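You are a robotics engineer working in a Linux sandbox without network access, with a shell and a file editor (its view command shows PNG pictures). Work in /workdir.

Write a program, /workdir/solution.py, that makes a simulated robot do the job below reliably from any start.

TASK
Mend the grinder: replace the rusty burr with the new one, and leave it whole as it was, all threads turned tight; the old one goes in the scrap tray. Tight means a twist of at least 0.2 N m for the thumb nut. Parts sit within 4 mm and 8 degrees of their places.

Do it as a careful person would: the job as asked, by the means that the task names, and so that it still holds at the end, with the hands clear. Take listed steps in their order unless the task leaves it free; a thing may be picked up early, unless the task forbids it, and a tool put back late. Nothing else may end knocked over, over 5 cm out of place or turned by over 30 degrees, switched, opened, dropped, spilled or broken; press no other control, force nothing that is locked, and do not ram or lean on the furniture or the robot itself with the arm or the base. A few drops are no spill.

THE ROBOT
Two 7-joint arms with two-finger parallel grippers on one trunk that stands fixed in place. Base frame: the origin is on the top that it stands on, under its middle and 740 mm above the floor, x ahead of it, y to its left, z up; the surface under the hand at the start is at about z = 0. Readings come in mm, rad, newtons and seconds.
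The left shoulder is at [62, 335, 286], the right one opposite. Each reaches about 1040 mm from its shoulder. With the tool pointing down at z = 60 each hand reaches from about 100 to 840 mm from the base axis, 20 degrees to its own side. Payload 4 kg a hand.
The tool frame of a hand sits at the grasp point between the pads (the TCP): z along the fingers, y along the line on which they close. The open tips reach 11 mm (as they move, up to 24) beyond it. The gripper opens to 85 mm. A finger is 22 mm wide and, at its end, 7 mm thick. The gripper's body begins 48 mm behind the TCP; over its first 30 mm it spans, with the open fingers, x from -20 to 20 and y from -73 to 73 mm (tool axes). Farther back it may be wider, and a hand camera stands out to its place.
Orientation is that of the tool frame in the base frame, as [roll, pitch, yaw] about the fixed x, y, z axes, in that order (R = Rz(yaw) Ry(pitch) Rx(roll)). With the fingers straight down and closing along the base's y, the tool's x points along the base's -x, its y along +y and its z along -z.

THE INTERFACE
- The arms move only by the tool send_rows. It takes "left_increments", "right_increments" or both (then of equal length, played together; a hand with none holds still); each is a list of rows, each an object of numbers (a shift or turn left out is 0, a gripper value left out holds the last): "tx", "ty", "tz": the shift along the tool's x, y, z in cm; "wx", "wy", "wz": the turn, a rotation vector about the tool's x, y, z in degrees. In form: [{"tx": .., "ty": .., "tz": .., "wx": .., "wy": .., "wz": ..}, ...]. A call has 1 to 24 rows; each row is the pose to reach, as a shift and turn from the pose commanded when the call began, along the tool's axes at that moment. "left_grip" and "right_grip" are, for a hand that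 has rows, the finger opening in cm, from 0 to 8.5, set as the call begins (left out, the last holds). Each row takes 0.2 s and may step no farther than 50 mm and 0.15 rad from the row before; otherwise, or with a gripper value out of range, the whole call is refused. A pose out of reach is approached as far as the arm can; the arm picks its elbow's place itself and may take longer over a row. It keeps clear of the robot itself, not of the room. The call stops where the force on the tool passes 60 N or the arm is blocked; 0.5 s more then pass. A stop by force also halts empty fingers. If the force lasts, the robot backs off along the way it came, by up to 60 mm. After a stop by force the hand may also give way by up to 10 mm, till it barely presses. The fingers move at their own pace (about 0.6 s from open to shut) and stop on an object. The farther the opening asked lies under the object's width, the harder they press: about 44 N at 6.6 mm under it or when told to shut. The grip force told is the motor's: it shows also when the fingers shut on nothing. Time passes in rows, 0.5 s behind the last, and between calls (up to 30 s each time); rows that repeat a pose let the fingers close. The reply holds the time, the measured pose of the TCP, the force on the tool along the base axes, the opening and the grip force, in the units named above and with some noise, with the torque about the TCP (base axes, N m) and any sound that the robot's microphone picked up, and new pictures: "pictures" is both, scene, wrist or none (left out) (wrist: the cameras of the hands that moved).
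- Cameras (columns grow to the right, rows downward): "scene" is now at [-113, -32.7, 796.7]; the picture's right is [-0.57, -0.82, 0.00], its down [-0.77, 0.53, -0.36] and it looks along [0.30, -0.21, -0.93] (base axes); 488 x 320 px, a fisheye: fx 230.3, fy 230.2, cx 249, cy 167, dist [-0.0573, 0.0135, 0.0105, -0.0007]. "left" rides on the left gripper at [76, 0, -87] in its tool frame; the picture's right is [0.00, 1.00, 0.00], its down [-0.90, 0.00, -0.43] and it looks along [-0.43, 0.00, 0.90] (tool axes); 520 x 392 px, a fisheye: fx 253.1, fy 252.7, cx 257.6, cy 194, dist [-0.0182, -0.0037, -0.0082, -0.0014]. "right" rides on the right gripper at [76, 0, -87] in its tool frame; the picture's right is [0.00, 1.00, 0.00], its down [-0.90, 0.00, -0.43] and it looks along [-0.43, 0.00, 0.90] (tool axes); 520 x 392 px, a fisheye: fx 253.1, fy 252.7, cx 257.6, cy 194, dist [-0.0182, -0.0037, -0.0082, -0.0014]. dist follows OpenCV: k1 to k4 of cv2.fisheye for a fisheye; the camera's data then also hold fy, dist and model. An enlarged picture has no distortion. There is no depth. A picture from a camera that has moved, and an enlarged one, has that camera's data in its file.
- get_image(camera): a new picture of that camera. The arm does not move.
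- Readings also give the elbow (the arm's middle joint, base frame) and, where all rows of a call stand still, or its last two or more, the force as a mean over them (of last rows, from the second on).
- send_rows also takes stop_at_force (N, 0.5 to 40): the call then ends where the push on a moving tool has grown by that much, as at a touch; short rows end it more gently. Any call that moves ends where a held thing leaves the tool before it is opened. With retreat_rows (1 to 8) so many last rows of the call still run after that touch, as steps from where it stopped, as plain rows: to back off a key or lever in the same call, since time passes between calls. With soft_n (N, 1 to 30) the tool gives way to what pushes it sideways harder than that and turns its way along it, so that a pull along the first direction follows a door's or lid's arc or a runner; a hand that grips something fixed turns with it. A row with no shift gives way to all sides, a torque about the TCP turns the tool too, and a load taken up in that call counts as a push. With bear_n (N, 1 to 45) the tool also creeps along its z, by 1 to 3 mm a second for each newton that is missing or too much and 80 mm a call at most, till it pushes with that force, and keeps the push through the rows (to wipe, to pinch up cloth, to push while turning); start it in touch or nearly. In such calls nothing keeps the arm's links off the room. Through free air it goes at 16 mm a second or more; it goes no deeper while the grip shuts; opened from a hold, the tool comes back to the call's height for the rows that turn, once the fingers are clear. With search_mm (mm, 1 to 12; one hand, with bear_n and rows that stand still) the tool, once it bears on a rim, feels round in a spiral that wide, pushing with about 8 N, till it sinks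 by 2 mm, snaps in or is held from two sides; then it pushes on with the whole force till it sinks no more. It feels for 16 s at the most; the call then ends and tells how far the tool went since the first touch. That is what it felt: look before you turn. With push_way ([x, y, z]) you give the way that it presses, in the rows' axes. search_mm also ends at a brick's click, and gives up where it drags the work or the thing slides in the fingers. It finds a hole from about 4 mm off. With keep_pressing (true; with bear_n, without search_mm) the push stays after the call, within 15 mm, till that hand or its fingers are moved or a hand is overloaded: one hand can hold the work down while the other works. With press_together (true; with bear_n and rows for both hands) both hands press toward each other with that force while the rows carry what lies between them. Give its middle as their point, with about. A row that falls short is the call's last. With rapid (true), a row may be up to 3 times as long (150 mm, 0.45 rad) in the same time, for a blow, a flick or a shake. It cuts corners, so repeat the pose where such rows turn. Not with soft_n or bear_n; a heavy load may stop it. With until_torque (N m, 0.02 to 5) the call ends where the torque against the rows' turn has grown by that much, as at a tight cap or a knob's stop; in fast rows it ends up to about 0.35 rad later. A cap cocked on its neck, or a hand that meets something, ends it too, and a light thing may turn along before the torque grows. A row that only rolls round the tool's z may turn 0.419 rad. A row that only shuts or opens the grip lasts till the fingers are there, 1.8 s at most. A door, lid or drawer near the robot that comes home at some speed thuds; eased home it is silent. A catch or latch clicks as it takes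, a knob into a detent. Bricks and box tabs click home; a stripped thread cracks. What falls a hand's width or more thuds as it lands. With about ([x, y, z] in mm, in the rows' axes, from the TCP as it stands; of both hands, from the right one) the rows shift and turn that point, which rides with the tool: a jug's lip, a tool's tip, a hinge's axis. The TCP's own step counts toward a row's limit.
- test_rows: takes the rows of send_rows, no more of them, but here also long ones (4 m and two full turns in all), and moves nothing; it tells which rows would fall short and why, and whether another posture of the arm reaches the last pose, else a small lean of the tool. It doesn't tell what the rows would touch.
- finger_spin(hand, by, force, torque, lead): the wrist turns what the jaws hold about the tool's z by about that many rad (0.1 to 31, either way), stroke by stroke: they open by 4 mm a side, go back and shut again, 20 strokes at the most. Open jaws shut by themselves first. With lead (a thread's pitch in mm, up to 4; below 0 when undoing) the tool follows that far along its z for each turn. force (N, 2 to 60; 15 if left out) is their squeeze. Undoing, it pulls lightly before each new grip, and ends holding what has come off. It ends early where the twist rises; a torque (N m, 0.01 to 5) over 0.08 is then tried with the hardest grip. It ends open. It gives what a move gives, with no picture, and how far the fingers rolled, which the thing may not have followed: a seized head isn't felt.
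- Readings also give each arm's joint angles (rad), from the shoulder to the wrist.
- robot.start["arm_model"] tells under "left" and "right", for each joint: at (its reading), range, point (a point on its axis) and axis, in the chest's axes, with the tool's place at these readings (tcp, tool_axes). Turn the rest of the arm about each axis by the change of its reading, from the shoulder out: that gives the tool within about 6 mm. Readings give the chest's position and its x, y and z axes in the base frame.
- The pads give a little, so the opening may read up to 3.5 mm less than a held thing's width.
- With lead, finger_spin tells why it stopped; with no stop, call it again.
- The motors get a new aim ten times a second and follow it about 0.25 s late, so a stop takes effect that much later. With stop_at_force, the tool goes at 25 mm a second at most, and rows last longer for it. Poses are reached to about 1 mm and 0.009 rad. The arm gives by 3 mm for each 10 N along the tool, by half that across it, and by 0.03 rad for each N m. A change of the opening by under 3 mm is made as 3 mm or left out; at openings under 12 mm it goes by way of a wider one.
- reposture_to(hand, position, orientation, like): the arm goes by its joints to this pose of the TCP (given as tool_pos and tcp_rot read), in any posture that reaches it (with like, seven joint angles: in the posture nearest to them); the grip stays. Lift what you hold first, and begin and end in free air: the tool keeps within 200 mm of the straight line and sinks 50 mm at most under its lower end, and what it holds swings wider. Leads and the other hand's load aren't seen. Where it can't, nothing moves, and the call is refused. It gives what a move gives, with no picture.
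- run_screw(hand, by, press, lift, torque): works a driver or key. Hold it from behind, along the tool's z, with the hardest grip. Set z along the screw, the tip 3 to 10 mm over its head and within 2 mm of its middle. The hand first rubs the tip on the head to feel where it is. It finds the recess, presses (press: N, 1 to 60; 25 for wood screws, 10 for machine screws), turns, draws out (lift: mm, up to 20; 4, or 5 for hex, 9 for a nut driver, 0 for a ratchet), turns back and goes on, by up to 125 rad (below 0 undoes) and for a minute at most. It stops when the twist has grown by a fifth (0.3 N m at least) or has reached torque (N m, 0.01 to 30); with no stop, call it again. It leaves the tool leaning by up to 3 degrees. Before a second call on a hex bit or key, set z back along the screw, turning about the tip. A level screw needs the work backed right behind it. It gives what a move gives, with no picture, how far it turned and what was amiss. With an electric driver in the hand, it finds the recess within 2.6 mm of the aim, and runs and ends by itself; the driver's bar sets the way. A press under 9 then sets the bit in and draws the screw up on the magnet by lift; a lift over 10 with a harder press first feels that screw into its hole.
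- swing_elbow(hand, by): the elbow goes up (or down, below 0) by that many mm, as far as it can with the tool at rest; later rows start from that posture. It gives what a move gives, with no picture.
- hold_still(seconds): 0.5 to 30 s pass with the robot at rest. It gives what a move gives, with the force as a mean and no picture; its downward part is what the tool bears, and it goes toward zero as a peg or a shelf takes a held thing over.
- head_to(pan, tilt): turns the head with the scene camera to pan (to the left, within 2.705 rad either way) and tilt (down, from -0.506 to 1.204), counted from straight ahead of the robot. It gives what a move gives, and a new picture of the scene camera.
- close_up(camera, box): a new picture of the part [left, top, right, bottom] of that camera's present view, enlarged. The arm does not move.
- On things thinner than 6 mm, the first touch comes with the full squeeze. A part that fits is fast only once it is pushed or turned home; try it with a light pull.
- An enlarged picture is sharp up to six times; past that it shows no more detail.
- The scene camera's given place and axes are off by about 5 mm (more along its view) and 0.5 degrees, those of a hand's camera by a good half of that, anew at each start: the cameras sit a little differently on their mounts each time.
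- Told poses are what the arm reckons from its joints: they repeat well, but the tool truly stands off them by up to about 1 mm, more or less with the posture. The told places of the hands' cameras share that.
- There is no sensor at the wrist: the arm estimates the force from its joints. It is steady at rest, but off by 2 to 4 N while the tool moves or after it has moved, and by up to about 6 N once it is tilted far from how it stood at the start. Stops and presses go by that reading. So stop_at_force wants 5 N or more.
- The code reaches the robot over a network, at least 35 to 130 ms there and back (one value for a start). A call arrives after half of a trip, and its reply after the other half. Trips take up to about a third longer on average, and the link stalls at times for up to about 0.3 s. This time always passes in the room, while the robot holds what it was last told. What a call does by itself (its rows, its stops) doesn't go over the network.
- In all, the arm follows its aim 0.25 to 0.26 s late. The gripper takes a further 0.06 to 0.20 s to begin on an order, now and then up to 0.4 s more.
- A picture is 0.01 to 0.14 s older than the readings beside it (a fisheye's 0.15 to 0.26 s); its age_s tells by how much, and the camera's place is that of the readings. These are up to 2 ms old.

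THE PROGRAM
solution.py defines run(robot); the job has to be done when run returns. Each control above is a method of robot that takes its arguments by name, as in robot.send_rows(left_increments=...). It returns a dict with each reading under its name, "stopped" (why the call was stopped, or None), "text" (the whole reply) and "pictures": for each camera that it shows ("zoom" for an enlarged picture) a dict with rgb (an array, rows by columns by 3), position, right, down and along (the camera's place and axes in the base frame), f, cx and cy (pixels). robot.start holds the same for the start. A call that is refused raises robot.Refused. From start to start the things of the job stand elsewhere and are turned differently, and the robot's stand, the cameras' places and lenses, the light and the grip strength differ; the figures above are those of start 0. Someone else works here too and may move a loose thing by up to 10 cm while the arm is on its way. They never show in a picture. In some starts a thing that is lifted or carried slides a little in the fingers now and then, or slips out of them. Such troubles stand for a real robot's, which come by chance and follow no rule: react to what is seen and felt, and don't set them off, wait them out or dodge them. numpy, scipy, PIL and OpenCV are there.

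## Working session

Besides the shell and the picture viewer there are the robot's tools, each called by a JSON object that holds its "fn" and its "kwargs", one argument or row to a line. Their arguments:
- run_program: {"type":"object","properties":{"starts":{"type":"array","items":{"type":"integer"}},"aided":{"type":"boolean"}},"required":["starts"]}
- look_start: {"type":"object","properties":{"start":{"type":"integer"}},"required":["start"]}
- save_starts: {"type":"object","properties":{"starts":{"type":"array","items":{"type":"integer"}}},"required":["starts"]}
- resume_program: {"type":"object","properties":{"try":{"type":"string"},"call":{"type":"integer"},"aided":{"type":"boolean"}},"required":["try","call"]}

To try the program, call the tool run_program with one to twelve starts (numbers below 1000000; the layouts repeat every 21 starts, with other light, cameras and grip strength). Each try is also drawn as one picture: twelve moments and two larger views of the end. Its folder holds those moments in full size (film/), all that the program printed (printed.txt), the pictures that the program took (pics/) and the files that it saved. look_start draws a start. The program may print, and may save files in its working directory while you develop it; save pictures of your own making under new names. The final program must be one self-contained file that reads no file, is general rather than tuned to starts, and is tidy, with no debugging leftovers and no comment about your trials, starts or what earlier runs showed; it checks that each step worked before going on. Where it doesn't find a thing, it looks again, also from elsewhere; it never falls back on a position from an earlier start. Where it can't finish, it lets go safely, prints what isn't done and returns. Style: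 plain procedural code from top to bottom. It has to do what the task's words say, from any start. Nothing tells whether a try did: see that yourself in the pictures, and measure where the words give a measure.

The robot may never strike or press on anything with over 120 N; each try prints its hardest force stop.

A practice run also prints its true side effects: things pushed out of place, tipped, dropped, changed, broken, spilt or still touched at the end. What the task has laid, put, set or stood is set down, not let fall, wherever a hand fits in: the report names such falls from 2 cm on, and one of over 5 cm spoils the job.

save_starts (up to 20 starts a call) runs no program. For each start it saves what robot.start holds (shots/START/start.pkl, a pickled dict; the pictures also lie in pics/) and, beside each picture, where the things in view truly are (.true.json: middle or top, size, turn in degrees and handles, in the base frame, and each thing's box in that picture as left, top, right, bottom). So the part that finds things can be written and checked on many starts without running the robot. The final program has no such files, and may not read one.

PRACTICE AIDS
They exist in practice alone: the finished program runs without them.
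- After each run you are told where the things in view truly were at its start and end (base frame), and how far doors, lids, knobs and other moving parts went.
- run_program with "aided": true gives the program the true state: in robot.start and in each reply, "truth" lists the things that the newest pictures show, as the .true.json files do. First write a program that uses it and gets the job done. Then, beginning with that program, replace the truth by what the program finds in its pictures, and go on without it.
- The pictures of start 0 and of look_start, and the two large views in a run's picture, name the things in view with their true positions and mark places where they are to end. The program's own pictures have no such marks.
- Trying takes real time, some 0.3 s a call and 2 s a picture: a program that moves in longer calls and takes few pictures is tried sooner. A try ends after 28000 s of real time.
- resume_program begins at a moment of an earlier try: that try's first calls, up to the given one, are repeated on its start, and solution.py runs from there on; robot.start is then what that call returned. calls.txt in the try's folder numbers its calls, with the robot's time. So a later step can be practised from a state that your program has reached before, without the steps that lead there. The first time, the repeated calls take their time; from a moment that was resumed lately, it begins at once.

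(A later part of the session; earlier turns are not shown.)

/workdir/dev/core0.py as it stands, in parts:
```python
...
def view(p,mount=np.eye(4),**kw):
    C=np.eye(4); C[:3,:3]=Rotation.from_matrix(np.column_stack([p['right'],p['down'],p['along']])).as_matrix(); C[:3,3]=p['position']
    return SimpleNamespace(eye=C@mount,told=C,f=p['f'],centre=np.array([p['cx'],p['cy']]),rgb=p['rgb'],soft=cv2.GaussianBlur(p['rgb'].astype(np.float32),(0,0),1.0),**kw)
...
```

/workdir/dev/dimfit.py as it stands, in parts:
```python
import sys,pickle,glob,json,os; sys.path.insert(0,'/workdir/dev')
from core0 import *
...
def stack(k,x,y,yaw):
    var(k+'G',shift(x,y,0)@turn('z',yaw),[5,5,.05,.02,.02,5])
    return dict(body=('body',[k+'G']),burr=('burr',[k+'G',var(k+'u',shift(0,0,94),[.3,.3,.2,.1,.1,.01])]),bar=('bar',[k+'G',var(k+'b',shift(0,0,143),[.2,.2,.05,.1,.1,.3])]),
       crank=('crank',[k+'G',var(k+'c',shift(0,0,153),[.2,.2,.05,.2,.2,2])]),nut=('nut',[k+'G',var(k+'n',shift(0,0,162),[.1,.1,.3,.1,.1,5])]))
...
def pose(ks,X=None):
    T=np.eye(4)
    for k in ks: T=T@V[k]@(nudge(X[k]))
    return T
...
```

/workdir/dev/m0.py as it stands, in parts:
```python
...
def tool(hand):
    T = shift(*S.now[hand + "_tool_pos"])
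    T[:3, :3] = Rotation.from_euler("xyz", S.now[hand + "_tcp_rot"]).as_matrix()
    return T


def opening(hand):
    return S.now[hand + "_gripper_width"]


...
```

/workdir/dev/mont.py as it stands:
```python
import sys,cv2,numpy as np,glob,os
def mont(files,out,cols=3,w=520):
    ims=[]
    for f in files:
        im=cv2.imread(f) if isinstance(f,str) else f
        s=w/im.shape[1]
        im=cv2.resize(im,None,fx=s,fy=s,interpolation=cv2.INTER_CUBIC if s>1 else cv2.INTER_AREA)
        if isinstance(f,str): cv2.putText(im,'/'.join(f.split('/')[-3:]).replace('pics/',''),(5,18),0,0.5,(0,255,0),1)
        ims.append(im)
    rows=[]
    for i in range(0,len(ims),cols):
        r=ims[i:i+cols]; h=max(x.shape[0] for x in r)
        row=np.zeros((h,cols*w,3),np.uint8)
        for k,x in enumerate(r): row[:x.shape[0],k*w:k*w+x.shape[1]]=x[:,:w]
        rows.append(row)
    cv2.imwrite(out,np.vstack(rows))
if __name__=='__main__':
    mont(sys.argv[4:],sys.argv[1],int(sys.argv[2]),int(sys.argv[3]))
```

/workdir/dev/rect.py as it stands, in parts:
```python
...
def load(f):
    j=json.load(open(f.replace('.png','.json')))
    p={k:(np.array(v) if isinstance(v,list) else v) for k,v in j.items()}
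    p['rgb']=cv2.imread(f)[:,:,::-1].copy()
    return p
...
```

{"fn": "run_program", "kwargs": {
  "starts": [9,18,7],
  "aided": true
}}

```text
start 9: the program ran to its end; ended at 15 s after 15 calls; force stops 0; side effects: none; picture: runs/014_start9/film.png
truly, at the start (base frame, mm): coffee grinder middle [279.0, 253.0, 88.0], turned -35.0 degrees; new burr middle [88.0, 229.0, 24.0], turned -10.0 degrees; bridge bar middle [281.0, 255.0, 148.0], turned -35.0 degrees; grinder crank middle [315.0, 231.0, 174.0], turned -35.0 degrees; thumb nut middle [281.0, 255.0, 173.0], turned -35.0 degrees; rusty burr middle [281.0, 255.0, 118.0], turned -35.0 degrees; scrap top [163.0, -21.0, 4.0], turned -135.0 degrees; leaflet middle [431.0, -74.0, 133.0], turned -95.0 degrees; scrap tray middle [163.0, -21.0, 13.0], turned -135.0 degrees
truly, at the end (base frame, mm): coffee grinder middle [279.0, 253.0, 88.0], turned -35.0 degrees; new burr middle [88.0, 229.0, 24.0], turned -10.0 degrees; bridge bar middle [281.0, 255.0, 148.0], turned -35.0 degrees; grinder crank middle [315.0, 231.0, 174.0], turned -35.0 degrees; thumb nut middle [281.0, 255.0, 173.0], turned -35.0 degrees; rusty burr middle [281.0, 255.0, 118.0], turned -35.0 degrees; scrap top [163.0, -21.0, 4.0], turned -135.0 degrees; leaflet middle [431.0, -74.0, 133.0], turned -95.0 degrees
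(row 3: joint 4 at its end (1 is at the shoulder); short by 53.0 mm and 0.192 rad; no clear posture reaches the last pose from here; it does with the tool turned by [0.262, 0.454, 0.0] rad about the base axes)'} left hand would fall short: row 3, 4 (row 3: joint 4 at its end (1 is at the shoulder); short by 53.0 mm and 0.192 rad; no clear posture reaches the last pose from here; it does with the tool turned by [0.262, 0.454, 0.0] rad about the base axes)
left 90 [88.0, 229.0] 4 {'left hand would fall short': "row 3, 4 (row 3: the arm would meet the robot's body; short by 59.0 mm and 0.052 rad; no clear posture reaches the last pose from here; it does with the tool turned by [0.506, 0.14, 0.0] rad about the base axes)"} left hand would fall short: row 3, 4 (row 3: the arm would meet the robot's body; short by 59.0 mm and 0.052 rad; no clear posture reaches the last pose from here; it does with the tool turned by [0.506, 0.14, 0.0] rad about the base axes)
right -90 [88.0, 229.0] 5 {'right hand would fall short': "row 4, 5 (row 4: the arm would meet the robot's body; short by 26.0 mm and 0.0 rad; no clear posture reaches the last pose from here; it does with the tool turned by [0.524, -0.017, 0.0] rad about the base axes)"} right hand would fall short: row 4, 5 (row 4: the arm would meet the robot's body; short by 26.0 mm and 0.0 rad; no clear posture reaches the last pose from here; it does with the tool turned by [0.524, -0.017, 0.0] rad about the base axes)
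right 0 [88.0, 229.0] 5 {'right hand would fall short': 'row 4, 5 (row 4: the arm would meet the other arm; short by 53.0 mm and 0.105 rad; no clear posture reaches the last pose from here; it does with the tool turned by [0.017, 0.524, 0.0] rad about the base axes)'} right hand would fall short: row 4, 5 (row 4: the arm would meet the other arm; short by 53.0 mm and 0.105 rad; no clear posture reaches the last pose from here; it does with the tool turned by [0.017, 0.524, 0.0] rad about the base axes)
right 90 [88.0, 229.0] 6 {'right hand would fall short': 'row 5, 6 (row 5: the arm would meet the other arm; short by 50.0 mm and 0.175 rad; no clear posture reaches the last pose from here; it does with the tool turned by [0.384, 0.349, 0.0] rad about the base axes)'} right hand would fall short: row 5, 6 (row 5: the arm would meet the other arm; short by 50.0 mm and 0.175 rad; no clear posture reaches the last pose from here; it does with the tool turned by [0.384, 0.349, 0.0] rad about the base axes)

start 18: the program ran to its end; ended at 14 s after 13 calls; force stops 0; side effects: none; picture: runs/014_start18/film.png
truly, at the start (base frame, mm): coffee grinder middle [393.0, 86.0, 88.0], turned -106.0 degrees; new burr middle [124.0, -92.0, 24.0], turned 171.0 degrees; bridge bar middle [397.0, 85.0, 148.0], turned -106.0 degrees; grinder crank middle [385.0, 45.0, 174.0], turned -106.0 degrees; thumb nut middle [397.0, 85.0, 173.0], turned -106.0 degrees; rusty burr middle [397.0, 85.0, 118.0], turned -106.0 degrees; scrap top [404.0, -103.0, 4.0], turned 177.0 degrees; scrap tray middle [404.0, -103.0, 13.0], turned 177.0 degrees; leaflet middle [682.0, -91.0, 133.0], turned -95.0 degrees
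truly, at the end (base frame, mm): coffee grinder middle [393.0, 86.0, 88.0], turned -106.0 degrees; new burr middle [124.0, -92.0, 24.0], turned 171.0 degrees; bridge bar middle [397.0, 85.0, 148.0], turned -106.0 degrees; grinder crank middle [385.0, 45.0, 174.0], turned -106.0 degrees; thumb nut middle [397.0, 85.0, 173.0], turned -106.0 degrees; rusty burr middle [397.0, 85.0, 118.0], turned -106.0 degrees; scrap top [404.0, -103.0, 4.0], turned 177.0 degrees
{'left_tool_pos': [320.2, 197.8, 427.1], 'left_tcp_rot': [3.1, 0.0, -3.1], 'right_tool_pos': [429.5, -164.4, 353.2], 'right_tcp_rot': [3.1, 0.0, -3.1]}
left -90 [124.0, -92.0] 6 {'every row is in reach': ''} every row is in reach
left 0 [124.0, -92.0] 4 {'every row is in reach': ''} every row is in reach
left 90 [124.0, -92.0] 4 {'every row is in reach': ''} every row is in reach
right -90 [124.0, -92.0] 4 {'every row is in reach': ''} every row is in reach
right 0 [124.0, -92.0] 4 {'every row is in reach': ''} every row is in reach
right 90 [124.0, -92.0] 6 {'every row is in reach': ''} every row is in reach

start 7: the program ran to its end; ended at 15 s after 14 calls; force stops 0; side effects: none; picture: runs/014_start7/film.png
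truly, at the start (base frame, mm): coffee grinder middle [287.0, 228.0, 88.0], turned -89.0 degrees; new burr middle [140.0, 5.0, 24.0], turned -40.0 degrees; bridge bar middle [291.0, 228.0, 148.0], turned -89.0 degrees; grinder crank middle [292.0, 186.0, 174.0], turned -89.0 degrees; thumb nut middle [291.0, 228.0, 173.0], turned -89.0 degrees; rusty burr middle [291.0, 228.0, 118.0], turned -89.0 degrees; scrap top [286.0, -97.0, 4.0], turned -27.0 degrees; leaflet middle [573.0, -54.0, 133.0], turned -76.0 degrees; scrap tray middle [286.0, -97.0, 13.0], turned -27.0 degrees
truly, at the end (base frame, mm): coffee grinder middle [287.0, 228.0, 88.0], turned -89.0 degrees; new burr middle [140.0, 5.0, 24.0], turned -40.0 degrees; bridge bar middle [291.0, 228.0, 148.0], turned -89.0 degrees; grinder crank middle [292.0, 186.0, 174.0], turned -89.0 degrees; thumb nut middle [291.0, 228.0, 173.0], turned -89.0 degrees; rusty burr middle [291.0, 228.0, 118.0], turned -89.0 degrees; scrap top [286.0, -97.0, 4.0], turned -27.0 degrees
{'left_tool_pos': [376.6, 391.5, 423.7], 'left_tcp_rot': [3.1, 0.0, -3.1], 'right_tool_pos': [375.9, 21.7, 311.7], 'right_tcp_rot': [3.1, 0.0, 3.1]}
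left -90 [140.0, 5.0] 6 {'every row is in reach': ''} every row is in reach
left 0 [140.0, 5.0] 4 {'every row is in reach': ''} every row is in reach
left 90 [140.0, 5.0] 4 {'every row is in reach': ''} every row is in reach
right -90 [140.0, 5.0] 4 {'every row is in reach': ''} every row is in reach
right 0 [140.0, 5.0] 4 {'every row is in reach': ''} every row is in reach
right 90 [140.0, 5.0] 6 {'every row is in reach': ''} every row is in reach
```

```bash
mkdir -p /workdir/src; cd /workdir/src; cat > a_geometry.py <<'E'
"""Replace the rusty burr of a hand coffee grinder with the new one.

Things are found by fitting the edges of simple solid models to camera pictures.
Poses are 4 x 4 matrices in the base frame; lengths are in mm and angles in degrees.
"""
from types import SimpleNamespace

import cv2
import numpy as np
from numpy.linalg import inv, norm
from scipy.spatial import ConvexHull
from scipy.spatial.transform import Rotation

S = SimpleNamespace()  # what is known of the robot and the table


# ---------------------------------------------------------------- poses

def shift(x=0.0, y=0.0, z=0.0):
    T = np.eye(4)
    T[:3, 3] = x, y, z
    return T


def turn(axis, degrees):
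    T = np.eye(4)
    c, s = np.cos(np.radians(degrees)), np.sin(np.radians(degrees))
    i, j = {"x": (1, 2), "y": (2, 0), "z": (0, 1)}[axis]
    T[i, i], T[i, j], T[j, i], T[j, j] = c, -s, s, c
    return T


def nudge(step):
    """The motion given by a shift and a rotation vector in radians."""
    T = shift(*step[:3])
    T[:3, :3] = Rotation.from_rotvec(step[3:]).as_matrix()
    return T


def apply(T, points):
    return np.asarray(points, float) @ T[:3, :3].T + T[:3, 3]


def unit(vectors):
    return vectors / np.maximum(norm(vectors, axis=-1, keepdims=True), 1e-9)


def wrap(degrees):
    return (degrees + 180) % 360 - 180


def heading(T):
    """The turn about the vertical, for things and for hands alike."""
    return np.degrees(np.arctan2(-T[0, 1], T[1, 1]))


def tilt(T):
    return np.degrees(np.arccos(np.clip(T[2, 2], -1, 1)))


def gap(A, B):
    """The distance and the angle between two poses."""
    cosine = (np.trace(A[:3, :3].T @ B[:3, :3]) - 1) / 2
    return norm(A[:3, 3] - B[:3, 3]), np.degrees(np.arccos(np.clip(cosine, -1, 1)))


def blend(A, B, share):
    between = Rotation.from_matrix(A[:3, :3].T @ B[:3, :3]).as_rotvec()
    return shift(*(B[:3, 3] - A[:3, 3]) * share) @ A @ nudge(np.r_[0, 0, 0, between * share])


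def grid(*axes):
    return np.stack(np.meshgrid(*axes, indexing="ij"), -1).reshape(-1, len(axes))


def thinned(items, count):
    return items[np.linspace(0, len(items) - 1, min(count, len(items))).astype(int)]


E
cat > b_shapes.py <<'E'
# ---------------------------------------------------------------- models of the things
# A solid is a convex stack of level polygons; a loop is one polygon on a face.

def lathe(profile, corners=32, x=0.0):
    angles = np.arange(corners) * 2 * np.pi / corners
    return np.array([[(x + r * np.cos(a), r * np.sin(a), z) for a in angles] for r, z in profile])


def prism(half, low, high):
    corners = list(half) + [(x, -y) for x, y in half[::-1]]
    return np.array([[(x, y, z) for x, y in corners] for z in (low, high)], float)


def block(x, y, low, high, cut=0.0):
    return prism([(x, y - cut), (x - cut, y), (cut - x, y), (-x, y - cut)] if cut else [(x, y), (-x, y)], low, high)


def circle(radius, z, x=0.0, facing=1):
    return lathe([(radius, z)], 48 if radius > 20 else 24, x)[0], facing


def walls(outer, thickness):
    """The hollow of a solid, as one slab for each of its sides."""
    inner = outer - thickness * unit(outer * [1, 1, 0])
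    count = outer.shape[1]
    return [np.stack([outer[:, i], outer[:, (i + 1) % count], inner[:, (i + 1) % count], inner[:, i]], 1)
            for i in range(count)]


def faces(solid):
    """The bounding planes of a solid, and its edges as (start, end, normal, normal)."""
    count = solid.shape[1]
    onward = np.roll(solid, -1, 1)
    sides = unit(np.cross(onward[1:] - solid[:-1], solid[1:] - onward[:-1]))
    normals = np.concatenate([np.tile([0, 0, -1], (1, count, 1)), sides, np.tile([0, 0, 1], (1, count, 1))])
    level = np.concatenate([solid, onward, normals[:-1], normals[1:]], 2)
    rising = np.concatenate([solid[:-1], solid[1:], sides, np.roll(sides, 1, 1)], 2)
    planes = np.dstack([sides, -(sides * solid[:-1]).sum(2)]).reshape(-1, 4)
    caps = [(0, 0, -1, solid[0, 0, 2]), (0, 0, 1, -solid[-1, 0, 2])]
    return np.vstack([planes, caps]), np.vstack([level.reshape(-1, 12), rising.reshape(-1, 12)])


def skin(solid, spacing):
    """Points spread evenly over a solid, each followed by its normal."""
    hull = ConvexHull(solid.reshape(-1, 3))
    a, b, c = hull.points[hull.simplices].transpose(1, 0, 2)
    areas = np.cumsum(norm(np.cross(b - a, c - a), axis=1)) / 2
    facet = np.searchsorted(areas, np.arange(0, areas[-1], spacing ** 2))
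    u, v = np.random.default_rng(0).random((2, len(facet), 1))
    points = a[facet] + np.sqrt(u) * (b[facet] - a[facet] + v * (c[facet] - b[facet]))
    return np.hstack([points, hull.equations[facet, :3]])


def shape(spacing, drawn, plain=(), loops=()):
    """A model from (solid, colour) pairs whose edges are drawn or plain, and from loops."""
    solids = list(drawn) + list(plain)
    edges = [faces(solid)[1] for solid, _ in drawn]
    edges += [np.hstack([loop, np.roll(loop, -1, 0), np.tile([0, 0, facing], (len(loop), 2))]) for loop, facing in loops]
    edges = np.vstack(edges)
    counts = np.ceil(norm(edges[:, 3:6] - edges[:, :3], axis=1) / spacing).astype(int)
    along = np.concatenate([(np.arange(count) + 0.5) / count for count in counts])[:, None]
    start, end, first, second = np.split(np.repeat(edges, counts, 0), 4, 1)
    bend = (first * second).sum(1)
    skins = [skin(solid, 2 * spacing) for solid, _ in solids]
    corners = np.vstack([solid.reshape(-1, 3) for solid, _ in solids])
    middle = (corners.min(0) + corners.max(0)) / 2
    return SimpleNamespace(
        points=start + (end - start) * along, tangents=unit(end - start), normals=np.stack([first, second]),
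        sharp=(bend < 0.8) | (bend == 1), planes=[faces(solid)[0] for solid, _ in solids], skin=np.vstack(skins),
        colours=np.repeat([COLOURS.index(colour) for _, colour in solids], [len(points) for points in skins]),
        corners=corners, middle=middle, radius=norm(corners - middle, axis=1).max())


def burr_shape(colour):
    cone, hub = lathe([(19.4, 0), (19.4, 6), (11, 21.2)], 24), lathe([(11, 21.2), (11, 48)])
    return shape(1.2, [(cone, colour), (hub, colour)], loops=[circle(5.6, 48), circle(5.6, 0, facing=-1)])


def body_shape():
    box = [block(65, 65, 0, 8), block(55, 55, 8, 78), block(63, 63, 78, 83.4)]
    posts = [lathe([(5.5, 84), (7.9, 143)], 24, x) for x in (-56, 56)]
    pins = [lathe([(3.4, 143), (3.4, 150.5), (2.2, 152)], 16, x) for x in (-56, 56)]
    shaft = [lathe([(5, 94), (5, 152.2)], 24), block(3.5, 3.5, 152.2, 160.7), lathe([(3.1, 160.7), (3.1, 174), (2.1, 176)], 16)]
    hopper = walls(lathe([(30, 94), (53, 123.7)], 16), 3) + [lathe([(30, 84), (30, 93.9)], 16)]
    drawn = [(solid, "brown") for solid in box] + [(solid, "dark") for solid in posts] + [(solid, "steel") for solid in pins + shaft]
    return shape(2.0, drawn, [(solid, "dark") for solid in hopper], [circle(53, 124), circle(26, 94)])


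def tray_shape():
    rim = block(65, 50, 4, 25, 5)
    return shape(3.0, [], [(solid, "grey") for solid in walls(rim, 3) + [block(65, 50, 0, 4, 5)]],
                 [(rim[1], 1), (block(62, 47, 4, 25, 4)[1], 1)])


def leaflet_shape():
    board = np.array([block(210, 3, z, z)[0] + [0, y, 0] for y, z in ((-90, 0), (45, 265))])
    stand = np.array([block(200, half, z, z)[0] + [0, y, 0] for half, y, z in ((88, 8, 0), (3, 45, 255))])
    return shape(6.0, [(board, "white")], [(stand, "white")])


COLOURS = ["dark", "grey", "white", "steel", "brown", "red", "brass", "wood"]
SHAPES = {
    "body": body_shape(),
    "old burr": burr_shape("brown"),
    "new burr": burr_shape("steel"),
    "bar": shape(1.5, [(block(66, 11, 0, 10, 5), "dark")],
                 loops=[circle(r, z, x, facing) for r, x in ((4.1, -56), (5.7, 0), (4.1, 56)) for z, facing in ((0, -1), (10, 1))]),
    "crank": shape(1.5, [(prism([(90, 6.9), (8, 10.95), (-6, 10.95), (-10.9, 6)], 0, 8.95), "red"),
                         (lathe([(5, 9), (11.8, 26), (12, 34), (6, 41)], 24, 83), "wood")],
                   loops=[(block(4.2, 4.2, z, z)[0], facing) for z, facing in ((0, -1), (9, 1))]),
    "nut": shape(1.0, [(lathe([(13.02, 0), (13.02, 15)], 12), "brass")], [(lathe([(11, 15), (9.2, 20.8), (0.1, 23)], 24), "brass")],
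                 [circle(11.05, 15), circle(9.2, 20.8)]),
    "tray": tray_shape(),
    "leaflet": leaflet_shape(),
}


E
cat > c_vision.py <<'E'
# ---------------------------------------------------------------- seeing

def camera_pose(picture):
    T = shift(*picture["position"])
    T[:3, :3] = Rotation.from_matrix(np.column_stack([picture[axis] for axis in ("right", "down", "along")])).as_matrix()
    return T


def tints(rgb):
    """Redness and yellowness of each pixel, whatever its brightness."""
    logs = np.log(rgb + np.float32(6))
    return logs[..., :2] - logs[..., 1:]


def table_tint(picture):
    tint = tints(cv2.blur(picture["rgb"], (3, 3)).astype(np.float32)).reshape(-1, 2)
    return np.median(tint[(tint > (0.08, 0.15)).all(1) & (tint < (0.36, 0.65)).all(1)], 0)


def make_view(picture, camera):
    view = SimpleNamespace(eye=camera_pose(picture) @ S.mount[camera], camera=camera, focal=picture["f"],
                           centre=np.array([picture["cx"], picture["cy"]]), size=np.array(picture["rgb"].shape[1::-1]),
                           image=cv2.GaussianBlur(picture["rgb"].astype(np.float32), (0, 0), 1.0), fingers=[])
    if camera in HANDS:
        view.fingers = [(tool(camera), [faces(block(*size[:2], -size[2], size[2]) + centre)[0]
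                                        for centre, size in hand_boxes(opening(camera))[:5]])]
    red, yellow = (tints(view.image) - S.table_tint[camera]).transpose(2, 0, 1)
    light = view.image[..., 1]
    grey = (red < -0.07) & (yellow < -0.14)
    view.colours = np.array([
        grey & (light < 150), grey & (light > 50), grey & (light > 110), (red < 0.15) & (yellow < 0.1) & (red + yellow < -0.1),
        (red > 0.13) & (red < 0.75) & (yellow > -0.25) & (yellow < 0.4), (red > 0.25) & (yellow < red / 2 - 0.3),
        (yellow > 0.3) & (red < yellow), (abs(red) < 0.2) & (abs(yellow) < 0.25)], np.float32)
    return view


def project(view, points):
    local = apply(inv(view.eye), points)
    return local[..., :2] / np.maximum(local[..., 2:], 1) * view.focal + view.centre


def pixel_size(view, point):
    return apply(inv(view.eye), point)[2] / view.focal


def middle(name, T=None):
    return apply(S.pose[name] if T is None else T, SHAPES[name].middle)


def members(name, T):
    """A thing at the pose T, together with the parts that sit on it."""
    riders = S.seated if name == "body" else ()
    return {name: T, **{part: T @ inv(S.pose[name]) @ S.pose[part] for part in riders}}


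def in_sight(points, view, group):
    """Which points lie in the picture with no known thing in front of them."""
    pixels = project(view, points)
    seen = ((pixels > 3) & (pixels < view.size - 4)).all(1)
    rays = unit(view.eye[:3, 3] - points)
    blockers = list(view.fingers)
    for name, T in {**S.pose, **group}.items():
        if len(points) and norm(np.cross(middle(name, T) - points, rays), axis=1).min() < SHAPES[name].radius:
            blockers.append((T, SHAPES[name].planes))
    for T, solids in blockers:
        local, eye = apply(inv(T), points + 0.3 * rays), apply(inv(T), view.eye[:3, 3])
        for planes in solids:
            index = np.flatnonzero(seen)
            near, far = local[index] @ planes[:, :3].T + planes[:, 3] + 0.03, planes[:, :3] @ eye + planes[:, 3]
            crossing = near / (near - far + 1e-12)
            through = np.where(near > 0, crossing, 0).max(1) < np.where(far > 0, crossing, 1).min(1)
            seen[index[through & ~((near > 0) & (far > 0)).any(1)]] = False
    return seen


def outline(group, view, count):
    """Points on the visible edges, each followed by the edge's direction."""
    found = []
    for name, T in group.items():
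        model = SHAPES[name]
        first, second = (model.normals * (apply(inv(T), view.eye[:3, 3]) - model.points)).sum(2) > 0
        shown = (first != second) | (first & model.sharp)
        found.append(np.hstack([apply(T, model.points[shown]), model.tangents[shown] @ T[:3, :3].T]))
    found = thinned(np.vstack(found), count)
    return found[in_sight(found[:, :3], view, group)]


def surface(group, view, count):
    """Points on the visible faces, each followed by its colour."""
    found = []
    for name, T in group.items():
        model = SHAPES[name]
        shown = (model.skin[:, 3:] * unit(apply(inv(T), view.eye[:3, 3]) - model.skin[:, :3])).sum(1) > 0.35
        found.append(np.column_stack([apply(T, model.skin[shown, :3]), model.colours[shown]]))
    found = thinned(np.vstack(found), count)
    return found[in_sight(found[:, :3], view, group)]


def probe(view, edges, reach):
    """Scan the picture across each model edge: the way across, and the offsets and weights of the edges met."""
    points, tangents = edges[:, :3], edges[:, 3:]
    across = unit(np.cross(tangents, points - view.eye[:3, 3]))
    along = unit(np.cross(across, points - view.eye[:3, 3]))
    pixel = pixel_size(view, points.mean(0))
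    offsets = np.arange(-int(reach / pixel) - 4, int(reach / pixel) + 5) * pixel
    lines = points[:, None] + offsets[:, None] * across[:, None]
    scans = [cv2.remap(view.image, project(view, lines + side * pixel * along[:, None]).astype(np.float32), None,
                       cv2.INTER_LINEAR, borderMode=cv2.BORDER_REPLICATE) for side in (-1, 1)]
    scan = (scans[0] + scans[1]) / 2
    slope = norm(scan[:, 2:] - scan[:, :-2], axis=2)
    before, here, after = slope[:, :-2], slope[:, 1:-1], slope[:, 2:]
    peak = (here >= before) & (here > after)
    offsets = offsets[2:-2] + pixel * peak * (after - before) / np.maximum(4 * here - 2 * before - 2 * after, 1e-6)
    contrast = np.maximum(here - 1.5 * norm(scans[1] - scans[0], axis=2)[:, 2:-2], 0) / (norm(scan[:, 2:-2], axis=2) + 50)
    return across, offsets, peak * contrast ** 2 / (contrast ** 2 + 0.04 ** 2), pixel


def fit(name, T, views, slack, reach=4.0, axes=np.eye(4), calibrate=False):
    """Move a model until its edges lie on those of the pictures.

    slack tells how freely it may shift along and turn about the given axes.
    With calibrate, the place of the camera on its hand is corrected too.
    """
    spread = np.r_[slack[:3], np.radians(slack[3:]), np.array([2, 2, 2, 0.005, 0.005, 0.005]) * (1 if calibrate else 1e-4)]
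    total = np.zeros(12)
    for blur in np.geomspace(reach / 2, 0.25, 5):
        frame = shift(*middle(name, T) - axes[:3, 3]) @ axes
        scans = []
        for view in views:
            edges = outline(members(name, T), view, 700)
            if len(edges) > 10:
                across, offsets, weights, pixel = probe(view, edges, 3 * blur)
                levers = [np.hstack([across @ F[:3, :3], np.cross(edges[:, :3] - F[:3, 3], across) @ F[:3, :3]]) for F in (frame, view.eye)]
                scans.append((np.hstack([levers[0], -levers[1]]), offsets, weights, max(blur, 0.7 * pixel)))
        step = np.zeros(12)
        for _ in range(8):
            matrix, vector = np.diag(spread ** -2), -total / spread ** 2
            for levers, offsets, weights, width in scans:
                pulls = weights * np.exp(-0.5 * ((offsets - (levers @ step)[:, None]) / width) ** 2)
                support = pulls.sum(1) + 1e-9
                trust = support / (support + 0.3) / (2 * width) ** 2
                matrix += levers.T @ (levers * trust[:, None])
                vector += levers.T @ (trust * (pulls * offsets).sum(1) / support)
            step = np.linalg.solve(matrix, vector)
        total += step
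        T = frame @ nudge(step[:6]) @ inv(frame) @ T
        if calibrate:
            S.mount[views[0].camera] = S.mount[views[0].camera] @ nudge(step[6:])
            for view in views:
                view.eye = view.eye @ nudge(step[6:])
    return T


def agreement(name, T, views):
    """The shares of a model's edges and of its faces that the pictures bear out."""
    met, coloured = [], []
    group = members(name, T)
    for view in views:
        edges, patches = outline(group, view, 700), surface(group, view, 400)
        if len(edges) > 30 and len(patches) > 10:
            _, offsets, weights, pixel = probe(view, edges, 1.5)
            met.extend((weights * np.exp(-0.5 * (offsets / max(0.45, 1.2 * pixel)) ** 2)).max(1))
            u, v = np.round(project(view, patches[:, :3])).astype(int).T
            coloured.extend(view.colours[patches[:, 3].astype(int), v, u])
    return (np.mean(met), np.mean(coloured)) if met else (0.0, 0.0)


def quality(name, T, views):
    edges, colour = agreement(name, T, views)
    return edges * min(1.0, colour / 0.5)


def edge_maps(view, pixels):
    """For eight directions, how strong an edge runs that way within so many pixels."""
    image = cv2.GaussianBlur(view.image, (0, 0), max(0.3, pixels / 5))
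    scale = max(1.0, pixels / 4) / (norm(image, axis=2) + 50)
    dx, dy = cv2.Sobel(image, -1, 1, 0) / 4, cv2.Sobel(image, -1, 0, 1) / 4
    disc = cv2.getStructuringElement(cv2.MORPH_ELLIPSE, (2 * int(pixels) + 1,) * 2)
    maps = []
    for angle in np.arange(8) * np.pi / 8:
        c, s = np.float32([np.cos(angle), np.sin(angle)])
        contrast = np.maximum(norm(dy * c - dx * s, axis=2) - 2 * norm(dx * c + dy * s, axis=2), 0) * scale
        maps.append(cv2.GaussianBlur(cv2.dilate(contrast ** 2 / (contrast ** 2 + 0.05 ** 2), disc), (0, 0), max(0.5, pixels / 2)))
    return np.array(maps)


def best_guesses(name, poses, offsets, views, tolerance, count):
    """Try each pose at each offset against the pictures, and give the best of them."""
    scores = np.zeros((len(poses), len(offsets)))
    for view in views:
        maps = edge_maps(view, max(1.0, tolerance / pixel_size(view, middle(name, poses[0]))))
        for score, T in zip(scores, poses):
            group = members(name, T)
            edges, patches = outline(group, view, 200), surface(group, view, 80)
            du, dv = (project(view, edges[:, :3] + edges[:, 3:]) - project(view, edges[:, :3])).T
            ways = np.round(np.arctan2(dv, du) * 8 / np.pi) % 8
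            for points, kinds, images, weight in ((edges, ways, maps, 1.0), (patches, patches[:, 3], view.colours, 0.4)):
                pixels = np.round(project(view, points[:, :3] + offsets[:, None])).astype(int)
                u, v = np.clip(pixels, 0, view.size - 1).transpose(2, 0, 1)
                inside = (u == pixels[..., 0]) & (v == pixels[..., 1])
                score += weight * (images[kinds.astype(int), v, u] * inside).sum(1) / (len(points) + 10)
    return [shift(*offsets[scores[i].argmax()]) @ poses[i] for i in np.argsort(-scores.max(1))[:count]]


E
cd /workdir/dev; cat > lab.py <<'E'
import sys,pickle,glob,json,time,os; sys.path.insert(0,'/workdir/dev')
os.environ['OPENBLAS_NUM_THREADS']='1'
for f in sorted(glob.glob('/workdir/src/[a-y]_*.py')): exec(compile(open(f).read(),f,'exec'))
from mont import mont
np.set_printoptions(precision=2,suppress=True,linewidth=200)
NAMES={'body':'coffee grinder','old burr':'rusty burr','new burr':'new burr','bar':'bridge bar','crank':'grinder crank','nut':'thumb nut','tray':'scrap tray','leaflet':'leaflet'}
def overlay(view,items,text=''):
    im=np.clip(view.image[:,:,::-1],0,255).astype(np.uint8).copy()
    for name,T in items:
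        for u in project(view,outline(members(name,T),view,500)[:,:3]): cv2.circle(im,tuple(np.round(u*16).astype(int)),12,(0,255,0),-1,cv2.LINE_AA,4)
    cv2.putText(im,text,(5,im.shape[0]-10),0,0.7,(255,255,0),2)
    return im
E
cat > t1.py <<'E'
exec(open('/workdir/dev/lab.py').read())
HANDS=()
ims=[]
for s in (9,18,7):
    d=pickle.load(open(f'/workdir/runs/014_start{s}/views.pkl','rb'))
    S.mount={'scene':np.eye(4)}; S.table_tint={'scene':table_tint(d['wide'])}; S.pose={}; S.seated=[]
    print(s,S.table_tint,[table_tint(p) for p in d['start'].values()])
    ims.append(d['wide']['rgb'][:,:,::-1].copy())
    for n in ('body','tray','leaflet','new burr'):
        t=d['truth'][NAMES[n]]; v=make_view(d[NAMES[n]],'scene'); c=d['truth']['thumb nut']['centre'] if n=='body' else t['centre']
        T0=shift(c[0],c[1],0)@turn('z',t['yaw'])
        R=SHAPES[n].radius; st=R/14+1; t0=time.time()
        G=best_guesses(n,[shift(c[0],c[1],0)@turn('z',a) for a in range(0,360,10)] if n!='new burr' else [T0],grid(np.arange(-8,9)*st,np.arange(-8,9)*st,[0]),[v],st*.7,3); t1=time.time()
        F=[fit(n,T,[v],[20,20,5,.5,.5,10],reach=st*1.5) for T in G]; Q=[agreement(n,T,[v]) for T in F]; T=F[int(np.argmax([q[0] for q in Q]))]
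        print(' ',n,T[:3,3]-T0[:3,3],round(wrap(heading(T)-t['yaw']),1),np.array(Q).ravel(),round(t1-t0,2),round(time.time()-t1,2))
        ims.append(overlay(v,[(n,T)]))
mont(ims,'/tmp/a.png',5,380)
E
python3 t1.py
```

```text
9 {'scene': array([0.21, 0.32], dtype=float32)} [array([0.21, 0.32], dtype=float32), array([0.22, 0.29], dtype=float32), array([0.19, 0.32], dtype=float32)]
  body [14.13  4.18 -5.32] -0.1 [0.38 0.74 0.38 0.74 0.35 0.72] 0.73 0.17Traceback (most recent call last):
  File "/workdir/dev/t1.py", line 10, in <module>
    t=d['truth'][NAMES[n]]; v=make_view(d[NAMES[n]],'scene'); c=d['truth']['thumb nut']['centre'] if n=='body' else t['centre']
      ~~~~~~~~~~^^^^^^^^^^
KeyError: 'scrap tray'
```

View /tmp/a.png

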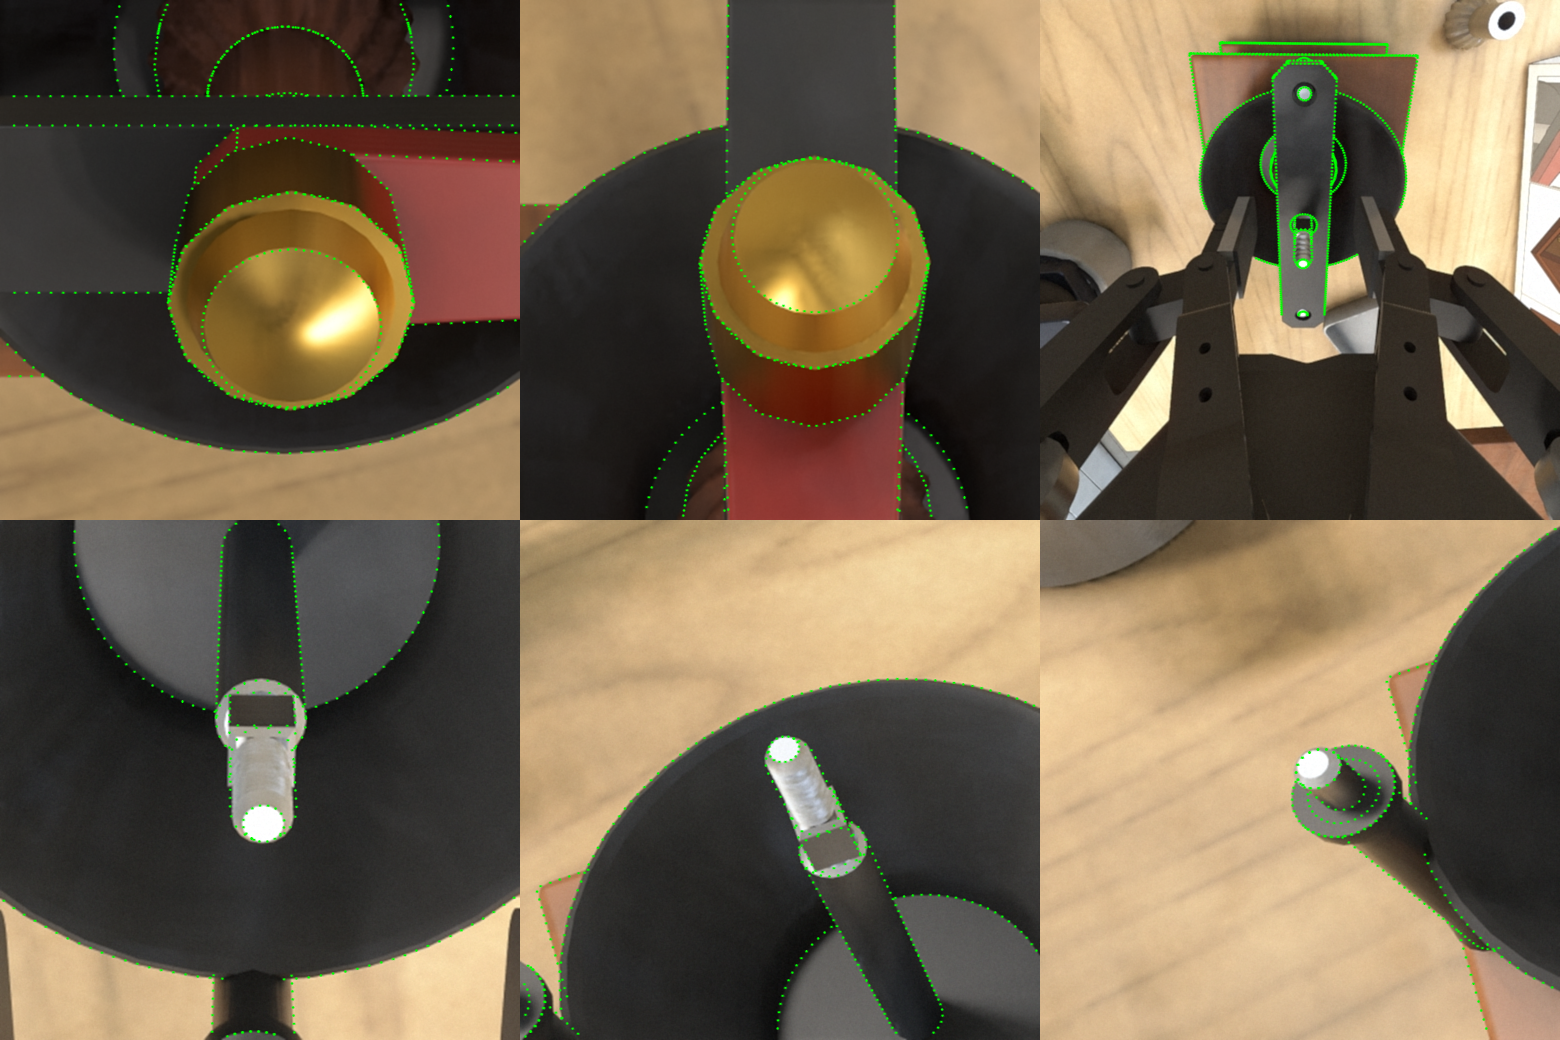

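```bash
cd /workdir/dev; sed -i "s/^        t=d\['truth'\]\[NAMES\[n\]\]; v=/        if NAMES[n] not in d: print('  missing',n,list(d['truth'])); continue\n        t=d['truth'][NAMES[n]]; v=/" t1.py; rm /tmp/a.png; python3 t1.py
```

```text
9 {'scene': array([0.21, 0.32], dtype=float32)} [array([0.21, 0.32], dtype=float32), array([0.22, 0.29], dtype=float32), array([0.19, 0.32], dtype=float32)]
  body [14.13  4.18 -5.32] -0.1 [0.38 0.74 0.38 0.74 0.35 0.72] 0.68 0.16
  missing tray ['coffee grinder', 'new burr', 'bridge bar', 'grinder crank', 'thumb nut', 'rusty burr', 'scrap', 'leaflet']
  leaflet [8.05 1.08 3.36] 0.2 [0.4  0.69 0.7  0.65 0.7  0.65] 0.48 0.04
  new burr [ 9.22  0.03 -1.17] 0.8 [0.48 0.56] 0.16 0.02
18 {'scene': array([0.2 , 0.35], dtype=float32)} [array([0.2 , 0.35], dtype=float32), array([0.2 , 0.33], dtype=float32), array([0.18, 0.32], dtype=float32)]
  body [ 8.87 -0.13 -2.28] -179.9 [0.36 0.75 0.35 0.68 0.36 0.75] 0.65 0.15
  missing tray ['coffee grinder', 'new burr', 'bridge bar', 'grinder crank', 'thumb nut', 'rusty burr', 'scrap']
  missing leaflet ['coffee grinder', 'new burr', 'bridge bar', 'grinder crank', 'thumb nut', 'rusty burr', 'scrap']
  new burr [ 3.87 -0.31  0.99] 3.4 [0.52 0.45] 0.15 0.02
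7 {'scene': array([0.2 , 0.31], dtype=float32)} [array([0.2 , 0.31], dtype=float32), array([0.19, 0.28], dtype=float32), array([0.18, 0.3 ], dtype=float32)]
  body [ 0.15 -1.18 -8.4 ] -179.9 [0.33 0.73 0.32 0.72 0.32 0.72] 0.67 0.16
  missing tray ['coffee grinder', 'new burr', 'bridge bar', 'grinder crank', 'thumb nut', 'rusty burr', 'scrap']
  missing leaflet ['coffee grinder', 'new burr', 'bridge bar', 'grinder crank', 'thumb nut', 'rusty burr', 'scrap']
  new burr [-4.63 -3.71  0.21] 4.4 [0.49 0.5 ] 0.15 0.02
```

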